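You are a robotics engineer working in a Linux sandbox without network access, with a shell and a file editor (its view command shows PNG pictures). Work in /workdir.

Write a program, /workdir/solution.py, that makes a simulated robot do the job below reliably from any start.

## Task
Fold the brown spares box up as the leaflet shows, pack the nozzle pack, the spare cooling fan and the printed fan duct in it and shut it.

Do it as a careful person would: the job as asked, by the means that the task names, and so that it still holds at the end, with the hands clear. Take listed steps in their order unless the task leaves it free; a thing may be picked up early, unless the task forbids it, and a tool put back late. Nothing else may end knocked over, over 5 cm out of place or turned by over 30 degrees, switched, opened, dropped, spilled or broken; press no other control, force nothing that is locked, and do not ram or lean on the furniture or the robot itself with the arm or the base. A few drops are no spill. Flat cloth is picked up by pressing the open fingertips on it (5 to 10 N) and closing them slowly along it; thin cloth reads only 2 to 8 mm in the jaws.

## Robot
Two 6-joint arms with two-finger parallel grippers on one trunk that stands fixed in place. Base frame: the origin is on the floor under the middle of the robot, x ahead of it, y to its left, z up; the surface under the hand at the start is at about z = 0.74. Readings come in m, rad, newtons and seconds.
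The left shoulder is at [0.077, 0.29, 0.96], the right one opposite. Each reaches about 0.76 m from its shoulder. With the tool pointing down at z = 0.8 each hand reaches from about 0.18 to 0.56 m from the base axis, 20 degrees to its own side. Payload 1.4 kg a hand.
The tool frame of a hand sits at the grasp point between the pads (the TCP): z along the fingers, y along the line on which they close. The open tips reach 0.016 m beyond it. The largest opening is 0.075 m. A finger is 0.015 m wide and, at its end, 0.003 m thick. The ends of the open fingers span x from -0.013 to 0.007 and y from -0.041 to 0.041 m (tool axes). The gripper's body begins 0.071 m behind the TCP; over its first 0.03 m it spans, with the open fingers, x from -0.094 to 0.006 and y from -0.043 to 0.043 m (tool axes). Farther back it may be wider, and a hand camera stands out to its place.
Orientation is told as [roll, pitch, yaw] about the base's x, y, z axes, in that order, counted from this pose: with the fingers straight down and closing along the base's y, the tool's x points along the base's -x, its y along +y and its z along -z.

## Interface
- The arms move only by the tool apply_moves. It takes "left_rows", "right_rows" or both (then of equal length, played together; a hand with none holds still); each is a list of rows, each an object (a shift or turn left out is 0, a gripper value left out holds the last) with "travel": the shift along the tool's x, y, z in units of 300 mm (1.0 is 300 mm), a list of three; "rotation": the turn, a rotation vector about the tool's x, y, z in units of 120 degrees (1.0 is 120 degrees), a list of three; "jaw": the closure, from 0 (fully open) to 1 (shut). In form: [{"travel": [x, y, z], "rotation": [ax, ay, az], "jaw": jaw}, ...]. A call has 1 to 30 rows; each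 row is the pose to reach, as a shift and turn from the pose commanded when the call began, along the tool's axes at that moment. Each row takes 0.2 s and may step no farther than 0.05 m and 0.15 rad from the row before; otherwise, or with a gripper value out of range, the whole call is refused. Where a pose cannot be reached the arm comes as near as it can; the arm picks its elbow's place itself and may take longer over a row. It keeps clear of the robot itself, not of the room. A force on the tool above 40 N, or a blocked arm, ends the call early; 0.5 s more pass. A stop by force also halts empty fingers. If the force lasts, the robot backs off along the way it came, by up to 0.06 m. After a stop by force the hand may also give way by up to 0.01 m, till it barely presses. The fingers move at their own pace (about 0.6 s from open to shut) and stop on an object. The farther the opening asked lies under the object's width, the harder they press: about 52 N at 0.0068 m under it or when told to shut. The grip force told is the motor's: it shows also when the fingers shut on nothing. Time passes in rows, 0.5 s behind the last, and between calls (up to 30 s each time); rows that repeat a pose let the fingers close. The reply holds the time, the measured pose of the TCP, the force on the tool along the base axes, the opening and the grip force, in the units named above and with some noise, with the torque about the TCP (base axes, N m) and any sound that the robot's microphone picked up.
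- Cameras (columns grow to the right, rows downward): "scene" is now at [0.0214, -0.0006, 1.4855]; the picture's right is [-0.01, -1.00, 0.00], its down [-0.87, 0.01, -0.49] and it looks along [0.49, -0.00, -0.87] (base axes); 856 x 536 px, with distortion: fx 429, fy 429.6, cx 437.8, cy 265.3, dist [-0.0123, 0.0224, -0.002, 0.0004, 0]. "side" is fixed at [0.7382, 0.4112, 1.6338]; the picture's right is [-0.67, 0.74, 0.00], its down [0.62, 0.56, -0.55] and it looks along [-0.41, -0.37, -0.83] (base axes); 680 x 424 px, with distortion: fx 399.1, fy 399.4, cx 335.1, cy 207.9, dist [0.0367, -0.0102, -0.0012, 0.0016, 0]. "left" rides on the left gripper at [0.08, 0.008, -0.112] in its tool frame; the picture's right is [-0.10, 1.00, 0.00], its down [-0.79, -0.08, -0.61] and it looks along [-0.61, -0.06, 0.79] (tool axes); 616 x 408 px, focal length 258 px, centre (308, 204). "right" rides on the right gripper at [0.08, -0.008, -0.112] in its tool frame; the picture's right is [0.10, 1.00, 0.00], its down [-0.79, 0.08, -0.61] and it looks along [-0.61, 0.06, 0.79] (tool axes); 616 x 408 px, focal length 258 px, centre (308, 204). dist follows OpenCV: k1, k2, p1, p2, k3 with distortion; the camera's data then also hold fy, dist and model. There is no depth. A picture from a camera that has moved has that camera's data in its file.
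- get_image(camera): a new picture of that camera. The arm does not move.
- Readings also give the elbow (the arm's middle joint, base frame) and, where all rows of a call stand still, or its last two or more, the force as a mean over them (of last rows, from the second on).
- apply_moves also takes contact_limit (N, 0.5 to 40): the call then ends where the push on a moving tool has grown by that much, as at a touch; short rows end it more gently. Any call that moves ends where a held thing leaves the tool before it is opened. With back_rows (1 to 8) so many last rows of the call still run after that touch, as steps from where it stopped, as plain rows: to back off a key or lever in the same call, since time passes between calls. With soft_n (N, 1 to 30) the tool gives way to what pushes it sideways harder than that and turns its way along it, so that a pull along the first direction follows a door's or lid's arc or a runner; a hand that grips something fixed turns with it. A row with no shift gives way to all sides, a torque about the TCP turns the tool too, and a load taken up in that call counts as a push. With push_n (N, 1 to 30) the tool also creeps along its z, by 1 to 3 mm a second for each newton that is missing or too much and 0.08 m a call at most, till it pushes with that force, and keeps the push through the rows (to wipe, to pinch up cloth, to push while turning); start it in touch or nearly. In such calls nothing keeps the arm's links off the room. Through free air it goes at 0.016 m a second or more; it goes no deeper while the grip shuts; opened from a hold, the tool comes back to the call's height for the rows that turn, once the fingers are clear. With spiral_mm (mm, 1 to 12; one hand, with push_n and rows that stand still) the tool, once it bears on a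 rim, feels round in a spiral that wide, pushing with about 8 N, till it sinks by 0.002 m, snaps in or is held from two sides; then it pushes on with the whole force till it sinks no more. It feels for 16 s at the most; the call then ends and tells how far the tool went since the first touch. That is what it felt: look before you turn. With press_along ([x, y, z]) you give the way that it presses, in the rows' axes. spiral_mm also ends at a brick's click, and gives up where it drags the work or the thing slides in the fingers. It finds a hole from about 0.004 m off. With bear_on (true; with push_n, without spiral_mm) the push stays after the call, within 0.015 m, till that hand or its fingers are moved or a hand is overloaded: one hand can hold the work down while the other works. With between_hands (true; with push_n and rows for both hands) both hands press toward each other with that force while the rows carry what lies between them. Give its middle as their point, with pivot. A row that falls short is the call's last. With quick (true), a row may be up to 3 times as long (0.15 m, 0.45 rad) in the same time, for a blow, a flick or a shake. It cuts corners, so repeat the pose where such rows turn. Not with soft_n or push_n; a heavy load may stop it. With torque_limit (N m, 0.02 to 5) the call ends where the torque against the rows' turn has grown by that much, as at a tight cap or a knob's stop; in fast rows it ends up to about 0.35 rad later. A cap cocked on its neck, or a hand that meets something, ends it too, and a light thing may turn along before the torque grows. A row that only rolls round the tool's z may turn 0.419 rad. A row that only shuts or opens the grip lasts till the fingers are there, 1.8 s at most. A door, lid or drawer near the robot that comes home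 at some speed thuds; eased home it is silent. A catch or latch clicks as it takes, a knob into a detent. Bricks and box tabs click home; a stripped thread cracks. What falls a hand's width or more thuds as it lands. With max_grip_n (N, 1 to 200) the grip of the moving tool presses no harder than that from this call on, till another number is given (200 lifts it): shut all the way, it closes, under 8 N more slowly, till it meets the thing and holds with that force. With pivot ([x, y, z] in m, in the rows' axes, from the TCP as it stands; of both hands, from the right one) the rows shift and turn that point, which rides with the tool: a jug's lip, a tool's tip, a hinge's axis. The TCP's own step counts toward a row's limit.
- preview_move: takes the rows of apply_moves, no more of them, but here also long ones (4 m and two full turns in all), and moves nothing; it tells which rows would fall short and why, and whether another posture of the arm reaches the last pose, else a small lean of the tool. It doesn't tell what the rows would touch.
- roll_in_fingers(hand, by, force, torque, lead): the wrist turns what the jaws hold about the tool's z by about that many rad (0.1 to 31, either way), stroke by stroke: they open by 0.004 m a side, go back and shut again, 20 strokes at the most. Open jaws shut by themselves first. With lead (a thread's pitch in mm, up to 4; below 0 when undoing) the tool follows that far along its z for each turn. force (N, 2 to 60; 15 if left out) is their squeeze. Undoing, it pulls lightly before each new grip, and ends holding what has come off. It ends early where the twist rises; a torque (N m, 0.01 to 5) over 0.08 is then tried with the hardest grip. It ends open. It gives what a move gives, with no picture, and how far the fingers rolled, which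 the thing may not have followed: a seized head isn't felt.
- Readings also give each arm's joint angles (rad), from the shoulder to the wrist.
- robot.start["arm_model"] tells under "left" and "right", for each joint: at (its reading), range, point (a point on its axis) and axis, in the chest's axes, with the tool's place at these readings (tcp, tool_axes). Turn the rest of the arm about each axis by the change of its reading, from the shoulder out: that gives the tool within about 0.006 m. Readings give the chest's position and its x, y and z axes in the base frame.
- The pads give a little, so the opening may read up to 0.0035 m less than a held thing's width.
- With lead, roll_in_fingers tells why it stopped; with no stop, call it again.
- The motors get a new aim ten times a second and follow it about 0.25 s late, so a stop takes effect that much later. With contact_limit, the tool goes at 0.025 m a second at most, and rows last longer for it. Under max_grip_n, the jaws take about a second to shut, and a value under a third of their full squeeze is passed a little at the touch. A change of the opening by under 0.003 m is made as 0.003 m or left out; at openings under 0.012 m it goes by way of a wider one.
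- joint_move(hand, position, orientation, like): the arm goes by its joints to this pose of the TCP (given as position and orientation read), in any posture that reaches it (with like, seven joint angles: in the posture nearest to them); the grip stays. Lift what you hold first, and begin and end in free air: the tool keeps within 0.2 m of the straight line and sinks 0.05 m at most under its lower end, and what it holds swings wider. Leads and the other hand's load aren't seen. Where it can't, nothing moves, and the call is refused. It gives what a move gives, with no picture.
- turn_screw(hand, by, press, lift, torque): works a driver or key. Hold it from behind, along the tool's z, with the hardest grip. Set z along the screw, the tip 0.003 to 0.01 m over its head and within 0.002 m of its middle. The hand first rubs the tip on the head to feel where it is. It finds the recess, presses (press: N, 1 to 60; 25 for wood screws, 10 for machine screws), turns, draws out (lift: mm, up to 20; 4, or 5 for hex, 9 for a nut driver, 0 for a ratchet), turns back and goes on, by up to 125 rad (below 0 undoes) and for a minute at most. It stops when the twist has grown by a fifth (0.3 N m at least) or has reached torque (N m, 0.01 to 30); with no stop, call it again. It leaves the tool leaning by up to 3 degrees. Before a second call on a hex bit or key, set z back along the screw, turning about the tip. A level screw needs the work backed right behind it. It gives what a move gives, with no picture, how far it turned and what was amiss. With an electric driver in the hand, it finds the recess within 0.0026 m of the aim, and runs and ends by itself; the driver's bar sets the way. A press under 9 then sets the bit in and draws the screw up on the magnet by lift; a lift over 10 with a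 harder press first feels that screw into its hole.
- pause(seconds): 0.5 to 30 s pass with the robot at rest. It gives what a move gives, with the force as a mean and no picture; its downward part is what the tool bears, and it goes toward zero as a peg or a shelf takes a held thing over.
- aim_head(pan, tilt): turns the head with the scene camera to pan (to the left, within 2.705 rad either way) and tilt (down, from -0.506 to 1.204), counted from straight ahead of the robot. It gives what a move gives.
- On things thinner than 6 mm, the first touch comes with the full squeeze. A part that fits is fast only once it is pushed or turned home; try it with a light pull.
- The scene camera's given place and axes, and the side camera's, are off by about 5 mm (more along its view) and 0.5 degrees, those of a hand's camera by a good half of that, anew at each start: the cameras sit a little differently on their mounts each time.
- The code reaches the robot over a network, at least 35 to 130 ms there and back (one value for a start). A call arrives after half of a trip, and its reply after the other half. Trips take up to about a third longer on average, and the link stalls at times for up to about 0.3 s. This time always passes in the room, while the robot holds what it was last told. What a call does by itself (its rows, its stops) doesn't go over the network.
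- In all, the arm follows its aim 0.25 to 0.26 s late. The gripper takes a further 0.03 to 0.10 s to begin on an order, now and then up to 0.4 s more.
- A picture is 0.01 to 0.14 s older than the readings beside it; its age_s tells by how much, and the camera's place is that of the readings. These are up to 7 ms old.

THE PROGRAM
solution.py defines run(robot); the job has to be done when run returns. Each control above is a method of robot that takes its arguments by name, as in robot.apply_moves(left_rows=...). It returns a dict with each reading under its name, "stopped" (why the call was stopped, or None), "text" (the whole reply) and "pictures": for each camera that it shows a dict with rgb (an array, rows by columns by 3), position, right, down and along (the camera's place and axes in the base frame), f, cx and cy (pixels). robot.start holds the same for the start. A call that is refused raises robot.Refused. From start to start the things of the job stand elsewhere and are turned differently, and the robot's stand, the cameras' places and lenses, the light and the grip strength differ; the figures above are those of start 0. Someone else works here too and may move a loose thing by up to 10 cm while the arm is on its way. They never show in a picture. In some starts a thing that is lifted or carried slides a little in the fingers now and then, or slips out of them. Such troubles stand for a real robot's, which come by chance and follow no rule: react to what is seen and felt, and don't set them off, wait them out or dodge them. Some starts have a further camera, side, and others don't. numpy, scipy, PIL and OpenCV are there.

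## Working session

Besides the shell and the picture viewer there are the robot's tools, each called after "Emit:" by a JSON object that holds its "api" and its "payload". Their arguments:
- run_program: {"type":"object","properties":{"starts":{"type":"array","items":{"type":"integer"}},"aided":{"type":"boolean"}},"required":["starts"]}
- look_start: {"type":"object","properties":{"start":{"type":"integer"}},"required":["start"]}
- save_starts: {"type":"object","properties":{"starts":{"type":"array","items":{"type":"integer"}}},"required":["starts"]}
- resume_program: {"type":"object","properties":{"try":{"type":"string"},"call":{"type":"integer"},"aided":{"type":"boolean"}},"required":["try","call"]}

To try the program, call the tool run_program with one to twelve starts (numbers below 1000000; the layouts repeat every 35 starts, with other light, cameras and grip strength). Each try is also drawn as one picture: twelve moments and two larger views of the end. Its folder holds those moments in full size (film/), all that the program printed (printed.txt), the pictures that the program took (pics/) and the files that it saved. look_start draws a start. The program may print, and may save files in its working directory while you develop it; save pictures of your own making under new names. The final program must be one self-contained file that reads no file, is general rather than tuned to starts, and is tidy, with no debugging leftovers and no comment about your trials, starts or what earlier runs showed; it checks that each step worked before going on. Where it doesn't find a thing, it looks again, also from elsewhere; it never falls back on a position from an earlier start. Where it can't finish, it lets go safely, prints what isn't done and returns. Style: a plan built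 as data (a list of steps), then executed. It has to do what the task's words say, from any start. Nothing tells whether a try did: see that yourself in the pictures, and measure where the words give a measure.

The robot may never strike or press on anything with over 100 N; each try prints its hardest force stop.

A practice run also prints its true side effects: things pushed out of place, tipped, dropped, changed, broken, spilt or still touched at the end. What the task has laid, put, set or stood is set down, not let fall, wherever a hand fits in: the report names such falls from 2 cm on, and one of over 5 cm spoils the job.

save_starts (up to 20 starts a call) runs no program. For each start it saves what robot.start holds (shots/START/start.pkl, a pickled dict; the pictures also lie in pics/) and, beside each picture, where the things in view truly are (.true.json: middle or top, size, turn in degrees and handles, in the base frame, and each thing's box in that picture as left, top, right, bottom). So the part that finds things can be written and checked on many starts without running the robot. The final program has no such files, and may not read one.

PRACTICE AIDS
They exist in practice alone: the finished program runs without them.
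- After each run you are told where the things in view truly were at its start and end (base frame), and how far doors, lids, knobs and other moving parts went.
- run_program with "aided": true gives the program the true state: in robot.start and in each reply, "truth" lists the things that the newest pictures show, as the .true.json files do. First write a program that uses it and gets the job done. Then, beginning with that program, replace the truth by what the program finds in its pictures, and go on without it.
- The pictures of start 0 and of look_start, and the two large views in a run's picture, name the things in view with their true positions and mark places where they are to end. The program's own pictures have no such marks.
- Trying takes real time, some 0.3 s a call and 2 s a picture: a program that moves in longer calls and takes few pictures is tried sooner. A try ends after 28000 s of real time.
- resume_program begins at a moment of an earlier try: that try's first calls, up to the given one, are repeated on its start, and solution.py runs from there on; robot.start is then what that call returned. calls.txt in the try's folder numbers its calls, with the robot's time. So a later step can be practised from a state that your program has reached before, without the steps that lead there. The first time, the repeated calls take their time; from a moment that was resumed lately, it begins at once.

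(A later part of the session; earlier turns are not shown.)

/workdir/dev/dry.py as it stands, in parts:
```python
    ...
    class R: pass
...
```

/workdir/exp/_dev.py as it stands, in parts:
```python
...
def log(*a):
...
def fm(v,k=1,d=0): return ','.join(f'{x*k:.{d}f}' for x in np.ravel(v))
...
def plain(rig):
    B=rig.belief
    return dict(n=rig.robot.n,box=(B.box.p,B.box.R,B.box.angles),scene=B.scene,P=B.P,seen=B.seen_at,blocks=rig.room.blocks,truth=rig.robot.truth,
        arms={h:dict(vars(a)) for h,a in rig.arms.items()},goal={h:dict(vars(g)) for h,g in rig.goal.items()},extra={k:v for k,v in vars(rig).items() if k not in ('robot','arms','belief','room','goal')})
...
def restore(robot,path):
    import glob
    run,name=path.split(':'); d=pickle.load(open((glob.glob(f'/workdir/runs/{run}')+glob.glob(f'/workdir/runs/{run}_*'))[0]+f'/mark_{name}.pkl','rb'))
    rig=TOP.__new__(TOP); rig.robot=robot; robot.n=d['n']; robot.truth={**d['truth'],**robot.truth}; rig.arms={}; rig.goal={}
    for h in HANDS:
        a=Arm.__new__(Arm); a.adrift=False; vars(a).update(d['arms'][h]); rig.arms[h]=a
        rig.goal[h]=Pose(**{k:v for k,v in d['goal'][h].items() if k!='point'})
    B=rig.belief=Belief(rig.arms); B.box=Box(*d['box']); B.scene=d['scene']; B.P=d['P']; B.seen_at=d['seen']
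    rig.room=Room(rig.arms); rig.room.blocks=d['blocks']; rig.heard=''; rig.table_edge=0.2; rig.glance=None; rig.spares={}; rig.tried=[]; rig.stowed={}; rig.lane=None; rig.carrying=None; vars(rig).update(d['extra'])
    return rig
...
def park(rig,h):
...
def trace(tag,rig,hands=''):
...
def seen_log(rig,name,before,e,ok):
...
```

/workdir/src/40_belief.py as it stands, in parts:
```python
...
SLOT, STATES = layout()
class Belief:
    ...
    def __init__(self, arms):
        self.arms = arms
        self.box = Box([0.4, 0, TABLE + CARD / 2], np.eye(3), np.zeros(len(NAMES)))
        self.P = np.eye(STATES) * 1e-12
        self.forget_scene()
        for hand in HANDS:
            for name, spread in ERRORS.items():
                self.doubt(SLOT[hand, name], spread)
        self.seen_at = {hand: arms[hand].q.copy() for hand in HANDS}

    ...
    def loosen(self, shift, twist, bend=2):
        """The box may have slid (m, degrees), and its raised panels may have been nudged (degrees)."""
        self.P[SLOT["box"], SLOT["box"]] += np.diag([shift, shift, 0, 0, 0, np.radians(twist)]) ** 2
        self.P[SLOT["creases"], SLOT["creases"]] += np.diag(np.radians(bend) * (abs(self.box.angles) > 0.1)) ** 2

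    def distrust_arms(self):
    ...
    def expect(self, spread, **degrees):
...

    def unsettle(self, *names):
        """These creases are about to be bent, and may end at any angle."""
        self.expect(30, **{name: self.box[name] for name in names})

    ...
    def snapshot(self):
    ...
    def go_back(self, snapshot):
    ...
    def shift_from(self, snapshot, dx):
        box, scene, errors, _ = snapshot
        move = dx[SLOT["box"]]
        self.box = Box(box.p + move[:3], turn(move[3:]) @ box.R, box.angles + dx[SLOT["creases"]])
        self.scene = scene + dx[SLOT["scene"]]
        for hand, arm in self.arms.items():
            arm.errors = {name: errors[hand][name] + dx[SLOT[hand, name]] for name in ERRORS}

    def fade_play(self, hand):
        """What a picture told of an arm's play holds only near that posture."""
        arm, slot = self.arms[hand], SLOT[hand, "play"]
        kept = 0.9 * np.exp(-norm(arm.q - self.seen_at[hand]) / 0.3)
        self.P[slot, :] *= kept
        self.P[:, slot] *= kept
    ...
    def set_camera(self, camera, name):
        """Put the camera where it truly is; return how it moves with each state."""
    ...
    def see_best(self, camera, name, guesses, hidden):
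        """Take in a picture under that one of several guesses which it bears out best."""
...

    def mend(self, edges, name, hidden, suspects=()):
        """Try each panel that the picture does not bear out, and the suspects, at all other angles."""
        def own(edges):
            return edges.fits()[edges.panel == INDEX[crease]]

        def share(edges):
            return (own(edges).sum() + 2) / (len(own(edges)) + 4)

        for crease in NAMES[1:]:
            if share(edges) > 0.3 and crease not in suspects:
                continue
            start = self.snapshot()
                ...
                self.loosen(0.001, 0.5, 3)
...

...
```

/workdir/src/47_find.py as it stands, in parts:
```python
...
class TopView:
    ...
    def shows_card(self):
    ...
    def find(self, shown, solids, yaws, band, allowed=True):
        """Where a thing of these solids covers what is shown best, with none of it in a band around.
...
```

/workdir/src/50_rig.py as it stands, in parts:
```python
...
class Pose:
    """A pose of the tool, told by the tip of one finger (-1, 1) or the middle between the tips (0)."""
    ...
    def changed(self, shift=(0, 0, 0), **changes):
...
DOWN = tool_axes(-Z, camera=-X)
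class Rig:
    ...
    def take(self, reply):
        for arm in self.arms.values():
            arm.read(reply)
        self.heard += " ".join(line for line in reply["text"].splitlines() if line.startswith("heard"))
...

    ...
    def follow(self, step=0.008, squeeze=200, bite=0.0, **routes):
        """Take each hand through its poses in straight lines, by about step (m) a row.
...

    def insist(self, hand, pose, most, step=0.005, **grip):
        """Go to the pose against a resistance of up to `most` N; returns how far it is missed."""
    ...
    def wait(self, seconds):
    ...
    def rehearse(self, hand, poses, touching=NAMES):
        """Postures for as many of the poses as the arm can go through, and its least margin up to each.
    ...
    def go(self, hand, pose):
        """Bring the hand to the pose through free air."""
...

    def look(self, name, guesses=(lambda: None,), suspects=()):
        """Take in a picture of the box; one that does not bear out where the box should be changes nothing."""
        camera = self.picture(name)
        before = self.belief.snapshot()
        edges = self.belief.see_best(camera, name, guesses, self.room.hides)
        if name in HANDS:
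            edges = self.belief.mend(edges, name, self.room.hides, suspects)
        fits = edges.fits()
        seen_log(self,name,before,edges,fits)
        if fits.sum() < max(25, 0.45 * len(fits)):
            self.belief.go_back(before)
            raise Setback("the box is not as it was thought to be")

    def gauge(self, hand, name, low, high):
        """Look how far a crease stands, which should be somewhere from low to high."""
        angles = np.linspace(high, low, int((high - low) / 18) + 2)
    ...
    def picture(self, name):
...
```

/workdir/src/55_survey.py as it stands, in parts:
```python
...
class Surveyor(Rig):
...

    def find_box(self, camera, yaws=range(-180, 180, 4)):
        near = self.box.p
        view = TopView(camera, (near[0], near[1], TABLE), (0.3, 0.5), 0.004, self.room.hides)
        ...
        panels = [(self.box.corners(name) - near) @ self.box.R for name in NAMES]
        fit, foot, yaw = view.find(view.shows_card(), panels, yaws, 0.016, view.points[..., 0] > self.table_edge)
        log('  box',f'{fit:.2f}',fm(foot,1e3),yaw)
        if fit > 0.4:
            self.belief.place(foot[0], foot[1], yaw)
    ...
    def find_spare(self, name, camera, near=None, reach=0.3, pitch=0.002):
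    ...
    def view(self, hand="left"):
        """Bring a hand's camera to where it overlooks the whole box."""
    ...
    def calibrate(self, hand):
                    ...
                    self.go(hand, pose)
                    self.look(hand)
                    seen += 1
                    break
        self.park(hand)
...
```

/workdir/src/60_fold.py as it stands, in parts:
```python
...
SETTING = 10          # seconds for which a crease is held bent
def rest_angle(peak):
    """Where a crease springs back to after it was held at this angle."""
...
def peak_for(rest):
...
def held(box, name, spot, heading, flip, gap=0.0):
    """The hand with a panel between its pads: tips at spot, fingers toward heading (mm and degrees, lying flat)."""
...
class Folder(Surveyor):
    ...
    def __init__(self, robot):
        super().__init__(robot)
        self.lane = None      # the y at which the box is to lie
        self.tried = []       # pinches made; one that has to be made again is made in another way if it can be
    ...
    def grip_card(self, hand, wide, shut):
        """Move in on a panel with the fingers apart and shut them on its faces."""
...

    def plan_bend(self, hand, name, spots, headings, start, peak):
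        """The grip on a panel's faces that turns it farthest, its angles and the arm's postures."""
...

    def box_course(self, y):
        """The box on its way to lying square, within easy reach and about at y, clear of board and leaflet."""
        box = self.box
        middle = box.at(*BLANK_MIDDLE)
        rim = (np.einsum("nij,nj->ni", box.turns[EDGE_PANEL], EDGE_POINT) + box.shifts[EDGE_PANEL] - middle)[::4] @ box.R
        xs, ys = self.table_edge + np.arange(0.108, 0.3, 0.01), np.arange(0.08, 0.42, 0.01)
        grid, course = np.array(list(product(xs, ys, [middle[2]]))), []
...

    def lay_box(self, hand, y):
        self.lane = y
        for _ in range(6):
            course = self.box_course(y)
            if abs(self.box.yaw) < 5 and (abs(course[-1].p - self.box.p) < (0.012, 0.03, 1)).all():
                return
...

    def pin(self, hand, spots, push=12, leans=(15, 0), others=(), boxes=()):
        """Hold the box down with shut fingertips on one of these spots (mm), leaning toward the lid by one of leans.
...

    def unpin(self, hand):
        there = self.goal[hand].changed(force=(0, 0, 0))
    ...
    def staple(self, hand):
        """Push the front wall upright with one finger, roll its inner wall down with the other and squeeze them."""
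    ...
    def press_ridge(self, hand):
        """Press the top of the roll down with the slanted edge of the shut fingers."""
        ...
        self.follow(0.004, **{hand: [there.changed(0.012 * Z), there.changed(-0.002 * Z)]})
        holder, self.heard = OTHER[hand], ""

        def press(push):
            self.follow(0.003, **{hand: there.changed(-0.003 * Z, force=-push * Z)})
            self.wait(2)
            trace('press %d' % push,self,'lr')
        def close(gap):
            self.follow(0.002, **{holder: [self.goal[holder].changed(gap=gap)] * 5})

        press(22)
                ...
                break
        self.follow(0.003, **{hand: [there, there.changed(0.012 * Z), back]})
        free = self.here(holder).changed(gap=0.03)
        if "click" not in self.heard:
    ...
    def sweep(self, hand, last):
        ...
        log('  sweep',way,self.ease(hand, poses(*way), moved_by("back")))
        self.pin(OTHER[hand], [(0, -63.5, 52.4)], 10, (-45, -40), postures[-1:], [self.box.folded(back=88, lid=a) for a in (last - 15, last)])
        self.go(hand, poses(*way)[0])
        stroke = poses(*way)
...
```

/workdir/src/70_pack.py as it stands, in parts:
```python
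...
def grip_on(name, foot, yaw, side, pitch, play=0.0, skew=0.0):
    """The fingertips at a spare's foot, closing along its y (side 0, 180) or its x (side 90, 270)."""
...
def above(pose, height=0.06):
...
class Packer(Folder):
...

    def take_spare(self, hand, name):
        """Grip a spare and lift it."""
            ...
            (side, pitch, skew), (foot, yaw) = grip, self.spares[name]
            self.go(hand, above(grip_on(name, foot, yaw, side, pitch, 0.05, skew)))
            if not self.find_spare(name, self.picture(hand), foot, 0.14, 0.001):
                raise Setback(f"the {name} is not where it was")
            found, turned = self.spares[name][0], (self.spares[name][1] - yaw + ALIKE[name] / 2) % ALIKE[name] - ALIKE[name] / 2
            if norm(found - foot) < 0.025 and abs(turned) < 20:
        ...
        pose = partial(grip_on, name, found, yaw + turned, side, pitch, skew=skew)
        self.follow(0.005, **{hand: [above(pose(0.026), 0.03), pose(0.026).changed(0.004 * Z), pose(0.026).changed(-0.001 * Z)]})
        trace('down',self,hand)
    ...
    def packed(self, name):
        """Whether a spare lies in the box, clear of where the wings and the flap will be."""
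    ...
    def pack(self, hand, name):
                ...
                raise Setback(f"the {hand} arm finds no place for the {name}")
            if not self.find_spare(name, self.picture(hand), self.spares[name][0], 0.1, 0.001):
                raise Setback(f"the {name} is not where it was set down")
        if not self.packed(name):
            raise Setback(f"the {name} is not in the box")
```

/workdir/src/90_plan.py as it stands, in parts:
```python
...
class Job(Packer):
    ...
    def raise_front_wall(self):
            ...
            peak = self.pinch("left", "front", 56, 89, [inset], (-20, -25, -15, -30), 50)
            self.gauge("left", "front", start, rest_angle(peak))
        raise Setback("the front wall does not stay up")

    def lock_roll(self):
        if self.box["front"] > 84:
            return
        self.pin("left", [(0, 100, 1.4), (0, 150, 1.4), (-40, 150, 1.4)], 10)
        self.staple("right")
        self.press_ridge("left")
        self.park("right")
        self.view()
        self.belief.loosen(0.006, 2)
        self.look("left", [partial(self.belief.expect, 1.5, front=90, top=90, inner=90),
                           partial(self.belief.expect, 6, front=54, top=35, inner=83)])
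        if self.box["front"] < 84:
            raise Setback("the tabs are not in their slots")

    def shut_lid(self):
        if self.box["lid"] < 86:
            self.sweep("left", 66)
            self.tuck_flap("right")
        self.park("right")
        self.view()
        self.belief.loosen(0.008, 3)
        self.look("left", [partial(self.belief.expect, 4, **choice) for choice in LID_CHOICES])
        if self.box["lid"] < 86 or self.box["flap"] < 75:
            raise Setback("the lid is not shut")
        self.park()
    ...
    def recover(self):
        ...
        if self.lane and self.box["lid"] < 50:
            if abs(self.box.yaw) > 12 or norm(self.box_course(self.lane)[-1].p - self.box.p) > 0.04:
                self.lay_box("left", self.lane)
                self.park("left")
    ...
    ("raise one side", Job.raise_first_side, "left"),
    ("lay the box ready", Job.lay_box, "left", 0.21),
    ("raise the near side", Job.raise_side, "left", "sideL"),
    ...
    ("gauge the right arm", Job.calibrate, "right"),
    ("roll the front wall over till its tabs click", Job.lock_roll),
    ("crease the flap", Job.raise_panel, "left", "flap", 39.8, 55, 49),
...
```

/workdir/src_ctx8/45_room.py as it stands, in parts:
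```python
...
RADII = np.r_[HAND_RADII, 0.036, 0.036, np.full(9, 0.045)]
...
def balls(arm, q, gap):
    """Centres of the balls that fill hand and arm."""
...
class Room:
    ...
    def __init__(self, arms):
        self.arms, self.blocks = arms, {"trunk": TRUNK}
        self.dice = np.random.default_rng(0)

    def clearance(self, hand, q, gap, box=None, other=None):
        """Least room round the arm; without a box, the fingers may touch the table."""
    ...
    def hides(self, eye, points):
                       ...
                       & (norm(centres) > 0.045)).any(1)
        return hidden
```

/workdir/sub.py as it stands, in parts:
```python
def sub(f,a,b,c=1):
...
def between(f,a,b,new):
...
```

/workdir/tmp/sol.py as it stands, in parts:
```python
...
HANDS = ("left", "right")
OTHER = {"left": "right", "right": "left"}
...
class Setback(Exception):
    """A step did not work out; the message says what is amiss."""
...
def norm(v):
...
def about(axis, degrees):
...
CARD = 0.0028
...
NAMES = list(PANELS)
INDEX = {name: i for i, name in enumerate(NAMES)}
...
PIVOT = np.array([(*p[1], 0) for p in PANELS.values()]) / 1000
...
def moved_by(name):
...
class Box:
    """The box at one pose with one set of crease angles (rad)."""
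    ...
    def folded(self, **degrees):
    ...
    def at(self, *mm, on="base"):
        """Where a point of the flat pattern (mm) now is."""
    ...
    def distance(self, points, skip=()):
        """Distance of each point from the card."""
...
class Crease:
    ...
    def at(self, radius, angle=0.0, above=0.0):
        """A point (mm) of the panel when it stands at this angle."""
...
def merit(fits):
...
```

```bash
cd /workdir && cp -r src src_ctx9 && sed -n 60,111p src/47_find.py && cat > tmp/ed.py <<'EOF'
import sys; sys.path.insert(0,'/workdir')
from sub import *
# locked creases
sub('40_belief.py','''        self.P = np.eye(STATES) * 1e-12
''','''        self.P = np.eye(STATES) * 1e-12
        self.locked = []      # creases that can no longer move
''')
sub('40_belief.py','''        self.P[SLOT["creases"], SLOT["creases"]] += np.diag(np.radians(bend) * (abs(self.box.angles) > 0.1)) ** 2
''','''        raised = [abs(self.box[name]) > 6 and name not in self.locked for name in NAMES]
        self.P[SLOT["creases"], SLOT["creases"]] += np.diag(np.radians(bend) * np.array(raised)) ** 2
''')
sub('40_belief.py','''    def unsettle(self''','''    def lock(self, *names):
        """These creases are held square from now on."""
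        self.expect(0.3, **dict.fromkeys(names, 89.7))
        self.locked += names

    def unsettle(self''')
sub('40_belief.py','''            if share(edges) > 0.3 and crease not in suspects:
''','''            if crease in self.locked or share(edges) > 0.3 and crease not in suspects:
''')
# second try with a loosened prior
between('50_rig.py','    def look(self','    def gauge','''    def look(self, name, guesses=(lambda: None,), suspects=()):
        """Take in a picture of the box; one that does not bear out where the box should be changes nothing."""
        camera, belief = self.picture(name), self.belief
        before = belief.snapshot()
        edges = belief.see_best(camera, name, guesses, self.room.hides)
        if name in HANDS:
            edges = belief.mend(belief.reseat(edges, name, self.room.hides), name, self.room.hides, suspects)
        fits = edges.fits()
        seen_log(self,name,before,edges,fits)
        if fits.sum() < max(25, 0.45 * len(fits)):
            belief.go_back(before)
            raise Setback("the box is not as it was thought to be")
        return camera

''')
sub('40_belief.py','''    def mend(self''','''    def reseat(self, edges, name, hidden):
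        """Where a picture fits poorly, try whether the box has been shifted."""
        def shifted(x, y):
            self.loosen(0.006, 3)
            self.box = Box(self.box.p + (x, y, 0), self.box.R, self.box.angles)

        fits, start = edges.fits(), self.snapshot()
        if fits.sum() < 0.62 * len(fits):
            shifts = [partial(shifted, *shift) for shift in ((0, 0), (0.01, 0), (-0.01, 0), (0, 0.01), (0, -0.01))]
            moved = self.see_best(edges.camera, name, shifts, hidden)
            if merit(moved.fits()) > merit(fits) + 0.15 * len(fits):
                log('    reseat',fits.sum(),moved.fits().sum(),fm(self.box.p-start[0].p,1e3))
                return moved
            self.go_back(start)
            self.set_camera(edges.camera, name)
        return edges

    def mend(self''')
# a held spare hides the box
sub('45_room.py','''        self.dice = np.random.default_rng(0)
''','''        self.dice = np.random.default_rng(0)
        self.laden = None      # the hand that holds a spare
''')
between('45_room.py','        for arm in self.arms.values():\n            centres = balls','        return hidden','''        for hand, arm in self.arms.items():
            centres = np.vstack([balls(arm, arm.q, arm.gap), arm.pose()[0]]) - eye
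            radii = np.r_[RADII, arm.gap / 2 * (hand == self.laden)]
            ahead = rays @ centres.T
            inside = norm(centres) ** 2 - ahead ** 2 < (1.2 * radii + 0.004 * (radii > 0)) ** 2
            hidden |= (inside & (ahead > radii) & (ahead < length[:, None]) & (norm(centres) > 1.6 * radii)
                       & (norm(centres) > 0.045)).any(1)
''')
sub('70_pack.py','''            self.look(hand)
            places = find_places()
''','''            self.room.laden = hand
            try:
                self.look(hand)
            finally:
                self.room.laden = None
            places = find_places()
''')
sub('70_pack.py','''    def take_spare(self, hand, name):''','''    def sight(self, hand, name, near):
        """Find a spare by the hand's camera; one in the box has to be looked at from high above."""
        if self.box.distance(near) < 0.01:
            self.view(hand)
            camera = self.look(hand)
        else:
            camera = self.picture(hand)
        if not self.find_spare(name, camera, near, 0.14, 0.001):
            raise Setback(f"the {name} is not where it should be")

    def take_spare(self, hand, name):''')
between('70_pack.py','            self.go(hand, above(grip_on(name, foot, yaw, side, pitch, 0.05, skew)))','            found, turned','''            self.go(hand, above(grip_on(name, foot, yaw, side, pitch, 0.05, skew)))
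            self.sight(hand, name, foot)
''')
sub('70_pack.py','''        self.follow(0.005, **{hand: [above(pose(0.026), 0.03),''','''        self.go(hand, above(pose(0.026)))
        self.follow(0.005, **{hand: [above(pose(0.026), 0.03),''')
between('70_pack.py','            if not self.find_spare(name, self.picture(hand), self.spares[name][0]','        if not self.packed(name):\n            raise','''            self.sight(hand, name, self.spares[name][0])
''')
# refind near the known yaw first
sub('55_survey.py','''    def find_box(self, camera, yaws=range(-180, 180, 4)):
''','''    def find_box(self, camera):
''')
sub('55_survey.py','''        fit, foot, yaw = view.find(view.shows_card(), panels, yaws, 0.016, view.points[..., 0] > self.table_edge)
        log('  box',f'{fit:.2f}',fm(foot,1e3),yaw)
''','''        for most, enough in ((40, 0.7), (180, 0.4))[not self.box.angles.any():]:
            yaws = round(self.box.yaw) + np.arange(-most, most, 4)
            fit, foot, yaw = view.find(view.shows_card(), panels, yaws, 0.016, view.points[..., 0] > self.table_edge)
            log('  box',f'{fit:.2f}',fm(foot,1e3),yaw)
            if fit > enough:
                break
''')
# pin: plan and do
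between('60_fold.py','    def pin(self, hand','    def unpin','''    def pin_pose(self, spot, yaw, lean, pitch):
        return Pose(self.box.at(*spot), self.box.R @ about(X, -lean) @ about(Z, yaw) @ about(Y, pitch) @ DOWN, 0.0)

    def plan_pin(self, hand, spots, leans, others=(), boxes=()):
        """The worth and the way of holding the box down on one of these spots (mm), leaning toward the lid by one of leans.

        The hand stays clear of the other arm in the postures others, and of the box as it will be in boxes.
        """
        others = [balls(self.arms[OTHER[hand]], q, 0.04) for q in others]

        def worth(way):
            there = self.pin_pose(*way).changed(0.003 * Z)
            postures, margins = self.rehearse(hand, [there], ())
            if not postures:
                return -2
            points = balls(self.arms[hand], postures[0], 0.0)
            aloof = norm(points - there.tip) > 0.02
            room = min([self.room.clearance(hand, postures[0], 0.0, other=other) for other in others]
                       + [(box.distance(points) - RADII)[aloof].min() + 0.01 for box in boxes])
            return min(margins[0], 0.3) + 15 * min(room, 0.02) + way[3] / 300 - abs(way[2] - leans[0]) / 300 - abs(way[1]) / 1500

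        return max((worth(way), way) for way in product(spots, (0, 45, -45, 180, 135, -135), leans, (0, -15, -30)))

    def pin(self, hand, spots, push, leans, others=(), boxes=()):
        """Hold the box down with the shut fingertips."""
        worth, way = self.plan_pin(hand, spots, leans, [*others, self.arms[OTHER[hand]].q], boxes)
        log('  pin',way,round(worth,2))
        if worth < -0.05:
            raise Setback(f"the {hand} hand finds no place to hold the box down")
        self.go(hand, self.pin_pose(*way).changed(0.04 * Z))
        self.look(hand)
        there = self.pin_pose(*way)
        self.follow(0.005, **{hand: [there.changed(0.015 * Z), there.changed(-0.002 * Z), there.changed(force=-push * Z)]})
        trace('pinned',self,hand)

''')
between('60_fold.py','    def plan_bend(self','    def box_course','''    def plan_ear(self, hand, name, peak, holds):
        """The grip on an ear's faces that turns it farthest, its angles and the arm's postures."""
        sx, sy = np.sign(PIVOT[INDEX[name], :2])
        ways, start = [], self.box[name]
        for pitch, flip in product((0, 12, -12, 24, -24), (1, -1)):
            grip = (sx * 117, sy * 106), 90 + 90 * sx + pitch, flip
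            for first in (start, start + 12, start + 24):
                angles = np.linspace(first, peak, int((peak - first) / 8) + 2)
                poses = [held(self.box.folded(**{name: a}), name, *grip, CARD) for a in angles]
                postures, margins = self.rehearse(hand, poses, moved_by(name))
                if len(postures) > 2:
                    room = min(self.plan_pin(OTHER[hand], *holds, postures[::3])[0], 0.3)
                    score = angles[len(postures) - 1] + 20 * min(margins[-1], 0.3) - (first - start) / 4 - abs(pitch) / 5
                    ways.append((score + 30 * room + 1000 * min(room, 0), -len(ways), grip, angles[:len(postures)], postures))
                    break
        if not ways:
            raise Setback(f"the {hand} arm does not reach the {name}")
        return max(ways)[2:]

    def bend_ear(self, hand, name, peak):
        """Grip an ear by its faces and turn it inward while the other hand holds the box; returns the angle reached."""
        side, sx = "side" + name[-1], np.sign(PIVOT[INDEX[name], 0])
        holds = [(-sx * 55, -92, 1.4)], (-20, -35)
        grip, angles, postures = self.plan_ear(hand, name, peak, holds)
        log('  bend',name,fm(np.hstack(grip)),np.round(angles[[0,-1]]))

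        def pose(angle, gap=0.0, back=0.0, upright=True):
            there = held(self.box.folded(**{name: angle, side: 88 if upright else self.box[side]}), name, *grip, gap)
            return there.changed(-back * there.R[:, 2], force=-2 * Z * (upright and not gap))

        wide = 0.024 + (angles[0] - self.box[name]) / 900
        self.go(hand, pose(angles[0], wide, 0.035, False))
        self.pin(OTHER[hand], holds[0], 10, holds[1], postures[::3])
        self.look(hand)
        self.belief.unsettle(name)
        self.grip_card(hand, pose(angles[0], wide, upright=False), pose(angles[0], upright=False))
        self.follow(**{hand: [pose(angle) for angle in angles]})
        trace('bent',self,'lr')
        self.wait(SETTING)
        rest = max(rest_angle(angles[-1]), angles[0])
        self.follow(**{hand: [pose(angle) for angle in np.linspace(angles[-1], rest, 6)]})
        self.follow(**{hand: [pose(rest, 0.024)] * 3 + [pose(rest, 0.024, 0.035)]})
        self.unpin(OTHER[hand])
        self.park(OTHER[hand])
        trace('off',self,hand)
        self.belief.loosen(0.005, 2, 3)
        return angles[-1]

    def fold_ear(self, hand, name):
        for _ in range(4):
            start = self.box[name]
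            if start > 82:
                return
            peak = self.bend_ear(hand, name, peak_for(92))
            self.gauge(hand, name, start, max(start, rest_angle(peak)))
        raise Setback(f"the {name} does not stay in")

''')
sub('60_fold.py','''    def box_course(self, y):
        """The box on its way to lying square, within easy reach and about at y, clear of board and leaflet."""
        box = self.box
''','''    def box_course(self):
        """The box on its way to lying square in its lane, within easy reach and clear of board and leaflet."""
        box, (inside, y) = self.box, self.lane
''')
sub('60_fold.py','np.arange(0.108, 0.3, 0.01)','np.arange(inside, 0.3, 0.01)')
sub('60_fold.py','''    def lay_box(self, hand, y):
        self.lane = y
        for _ in range(6):
            course = self.box_course(y)
''','''    def lay_box(self, hand, *lane):
        self.lane = lane
        for _ in range(6):
            course = self.box_course()
''')
sub('60_fold.py','# the y at which the box is to lie',"# how far inside the table's edge the box has to lie at least, and at what y")
sub('60_fold.py','''        self.pin(OTHER[hand], [(0, -63.5, 52.4)], 10, (-45, -40), postures[-1:], [self.box.folded(back=88, lid=a) for a in (last - 15, last)])
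''','''        self.pin(OTHER[hand], [(0, -65.7, 50.4)], 10, (-45, -40), postures[-1:],
                 [self.box.folded(back=88, lid=angle) for angle in (last - 15, last)])
''')
# the roll
sub('60_fold.py','''        def press(push):
            self.follow(0.003, **{hand: there.changed(-0.003 * Z, force=-push * Z)})
''','''        def press(push):
            self.persist(hand, there.changed(-0.003 * Z, force=-push * Z), 0.003)
''')
sub('60_fold.py','''            self.follow(0.002, **{holder: [self.goal[holder].changed(gap=gap)] * 5})
''','''            self.persist(holder, holding.changed(gap=gap), 0.002, 5)
''')
sub('60_fold.py','''        holder, self.heard = OTHER[hand], ""
''','''        holder, holding, self.heard = OTHER[hand], self.goal[OTHER[hand]], ""
''')
sub('60_fold.py','''[there, there.changed(0.012 * Z), back]})
        free''','''[there, there.changed(0.012 * Z), back, back.changed(self.box.R @ (0, 0.07, 0.04))]})
        free''')
sub('50_rig.py','''    def insist(self''','''    def persist(self, hand, pose, step, rows=1):
        """Go to the pose even though what the fingers touch gives way meanwhile."""
        for _ in range(3):
            with suppress(Slipped):
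                return self.follow(step, **{hand: [pose] * rows})

    def insist(self''')
sub('90_plan.py','''        if self.box["front"] > 84:
            return
        self.pin("left", [(0, 100, 1.4), (0, 150, 1.4), (-40, 150, 1.4)], 10)
        self.staple("right")
        self.press_ridge("left")
        self.park("right")
        self.view()
        self.belief.loosen(0.006, 2)
        self.look("left", [partial(self.belief.expect, 1.5, front=90, top=90, inner=90),
                           partial(self.belief.expect, 6, front=54, top=35, inner=83)])
        if self.box["front"] < 84:
            raise Setback("the tabs are not in their slots")
''','''        if self.box["front"] < 84:
            self.pin("left", [(0, 100, 1.4), (0, 150, 1.4), (-40, 150, 1.4)], 10, (15, 0))
            self.staple("right")
            self.press_ridge("left")
            self.park("right")
            self.view()
            self.belief.loosen(0.006, 2)
            self.look("left", [partial(self.belief.expect, 1.5, front=90, top=90, inner=90),
                               partial(self.belief.expect, 6, front=54, top=35, inner=83)])
        if self.box["front"] < 84:
            raise Setback("the tabs are not in their slots")
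        self.belief.lock("front", "top", "inner", "sideL", "sideR", "fearL", "fearR")
''')
sub('90_plan.py','''            self.gauge("left", "front", start, rest_angle(peak))
''','''            self.belief.expect(6, top=self.box["top"], inner=self.box["inner"])
            self.gauge("left", "front", start, rest_angle(peak))
''')
sub('90_plan.py','''    def shut_lid(self):
        if self.box["lid"] < 86:
''','''    def is_shut(self):
        """The lid lies level only with its wings and flap inside."""
        return self.box["back"] + self.box["lid"] > 176

    def shut_lid(self):
        if not self.is_shut():
''')
sub('90_plan.py','''        if self.box["lid"] < 86 or self.box["flap"] < 75:
''','''        if not self.is_shut():
''')
sub('90_plan.py','''norm(self.box_course(self.lane)[-1].p - self.box.p) > 0.04:
                self.lay_box("left", self.lane)''','''norm(self.box_course()[-1].p - self.box.p) > 0.04:
                self.lay_box("left", *self.lane)''')
between('90_plan.py','    ("lay the box ready"','    ("roll the front','''    ("lay the box ready", Job.lay_box, "left", 0.108, 0.21),
    ("clear the way", Job.park, "left"),
    ("gauge the right arm", Job.calibrate, "right"),
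    ("raise the near side", Job.raise_side, "left", "sideL"),
    ("raise the far side", Job.raise_side, "left", "sideR"),
    ("crease the inner wall", Job.crease_inner_wall),
    ("draw the box near", Job.lay_box, "left", 0.075, 0.21),
    *[("fold an ear in", Job.fold_ear, "left", ear) for ear in ("fearL", "fearR", "bearR", "bearL")],
    ("curl the inner wall", Job.curl_inner_wall),
    ("raise the front wall", Job.raise_front_wall),
    ("lay the box between the arms", Job.lay_box, "left", 0.105, 0.14),
''')
EOF
python3 tmp/ed.py && sed -i "s/B.seen_at=d\['seen'\]/B.seen_at=d['seen']; B.locked=d.get('locked',[])/; s/seen=B.seen_at,/seen=B.seen_at,locked=B.locked,/" exp/_dev.py && ./build.sh exp/e8.py && cat dev/dry.py | head -40
```

```text
            shown = (blue > 0) | label & (cv2.dilate(blue, self.brush(0.03)) > 0)
        return cv2.morphologyEx(shown.astype(np.uint8), cv2.MORPH_CLOSE, self.brush(0.012)) > 0

    def find(self, shown, solids, yaws, band, allowed=True):
        """Where a thing of these solids covers what is shown best, with none of it in a band around.

        Returns the fit (1 at best), the thing's foot and its yaw.
        """
        def shadow(points):
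            rays = points + self.middle - self.eye
            return (self.eye - self.middle + rays * (self.middle - self.eye)[2] / rays[:, 2:])[:, 1::-1] / self.pitch

        best = -1, self.middle, 0
        for yaw in yaws:
            outlines = [shadow(solid @ about(Z, yaw).T) for solid in solids]
            half = int(abs(np.vstack(outlines)).max() + band / self.pitch) + 2
            inside = np.zeros((2 * half + 1,) * 2, np.uint8)
            for outline in outlines:
                cv2.fillConvexPoly(inside, cv2.convexHull(np.int32((outline + half) * 16)), 1, shift=4)
            around = cv2.dilate(inside, self.brush(band)) - inside
            pattern = (inside / inside.sum() - around / around.sum()).astype(np.float32) / 2
            evidence = np.pad(np.where(shown, 1, -1) * self.seen, half).astype(np.float32)
            fit = np.where(allowed, cv2.matchTemplate(evidence, pattern, cv2.TM_CCORR), -1)
            if fit.max() > best[0]:
                peak = self.points.reshape(-1, 3)[fit.argmax()]
                plateau = (fit > fit.max() - 0.005) & (norm(self.points - peak) < 0.01)
                best = fit.max(), self.points[plateau].mean(0), yaw
        return best


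def find_leaflet(camera, near, hidden):
    """Contrast of the best-fitting leaflet outline, and the middle and yaw of its foot."""
    shares = np.linspace(-0.9, 0.9, 12)[:, None]
    sides = [(Y, Z), (Y, -Z), (Z, Y), (Z, -Y)]
    border = np.vstack([(shares * along + out) * LEAFLET_SIZE / 2 for along, out in sides])
    outward = np.repeat([out for _, out in sides], len(shares), 0)
    best = 0, (near[0] + 0.2, near[1], 0.0)
    for step, counts, offset in ((0.012, (12, 20, 8), 0.012), (0.004, (5, 5, 5), 0.005)):
        (x, y, yaw), best = best[1], (0, best[1])
        dx, dy, turns = (np.arange(-n, n + 1) * step for n in counts)
        shifts = np.array(list(product(dx, dy, [0])))
        for turned in yaw + 330 * turns:
            middle, axes, _ = leaflet_block(x, y, turned)
            inside, outside = (camera.colours(camera.project(middle + shifts[:, None] + rim @ axes.T))[..., 0]
                               for rim in (border - offset * outward, border + offset * outward))
            contrast = np.clip((inside - outside) / (inside + outside + 20), -0.1, 0.12)
            score = (contrast * ~hidden(camera.p, middle + border @ axes.T)).mean(1)
            if score.max() > best[0]:
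                best = score.max(), (*(shifts[score.argmax(), :2] + (x, y)), turned)
    return best


"""dry run: kinematics only. usage: from dry import *; rig=dry('028:R') or dry(start=5)"""
import sys,pickle,json,glob,shutil,os,time
shutil.copy('/workdir/solution.py','/workdir/tmp/sol.py'); sys.path.insert(0,'/workdir/tmp')
import sol
from sol import *
def _play(self,paths,**k):
    for h,p in paths.items():
        a=self.arms[h]; a.rows(self.paced(h,p)); a.q=a.wanted.copy(); a.aim=a.q.copy(); a.gap=max(p[-1][1],0.03 if getattr(self,'carrying',None) else 0.002); a.told=a.chain(a.q)[:2]
Rig.play=_play; Rig.look=lambda s,n,g=(lambda:None,):(g[0](),None); Rig.wait=lambda s,t:None
sol.cheat=lambda *a:None; sol.log=lambda *a:print(*a); sol.trace=lambda *a:None; sol.snap=lambda *a:None; sol.mark=lambda *a:None; sol.show=lambda *a:None
def truth(s):
    T={}
    for f in glob.glob(f'/workdir/shots/{s}/pics/*.true.json'):
        d=json.load(open(f))
        for t in (d if isinstance(d,list) else d.get('things',d)):
            n=TRUTH.get(t['name'].replace('brown spares box','').strip())
            if n: T[n]=t
    return T
def dry(state=None,start=0):
    class R: pass
    R.start=pickle.load(open(f'/workdir/shots/{start}/start.pkl','rb')); R.truth=truth(start); R.fresh={}; R.n=0; R.t=0
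    if state: return restore(R,state)
    rig=TOP(R); t=R.truth['box']; rig.belief.place(*t['centre'][:2],t['yaw']); return rig
```

```bash
cd /workdir; wc -l src/*; cat build.sh; ls runs | tail -8
```

```text
    78 src/00_head.py
   167 src/10_box.py
   146 src/20_arm.py
   149 src/30_vision.py
   233 src/40_belief.py
   106 src/45_room.py
   111 src/47_find.py
   261 src/50_rig.py
   136 src/55_survey.py
   534 src/60_fold.py
   160 src/70_pack.py
   141 src/90_plan.py
     8 src/99_run.py
  2230 total
#!/bin/bash
# build.sh [exp file]: solution.py = src/* (+ dev harness + experiment)
cd /workdir; if [ -n "$1" ]; then cat $(ls src/*.py | grep -v 99_) exp/_dev.py "$1" > solution.py; else cat src/*.py > solution.py; fi
python3 -m py_compile solution.py
066_start0
067_start19
067_start34
068_start19
069_start12
069_start19
069_start34
069_start6
```

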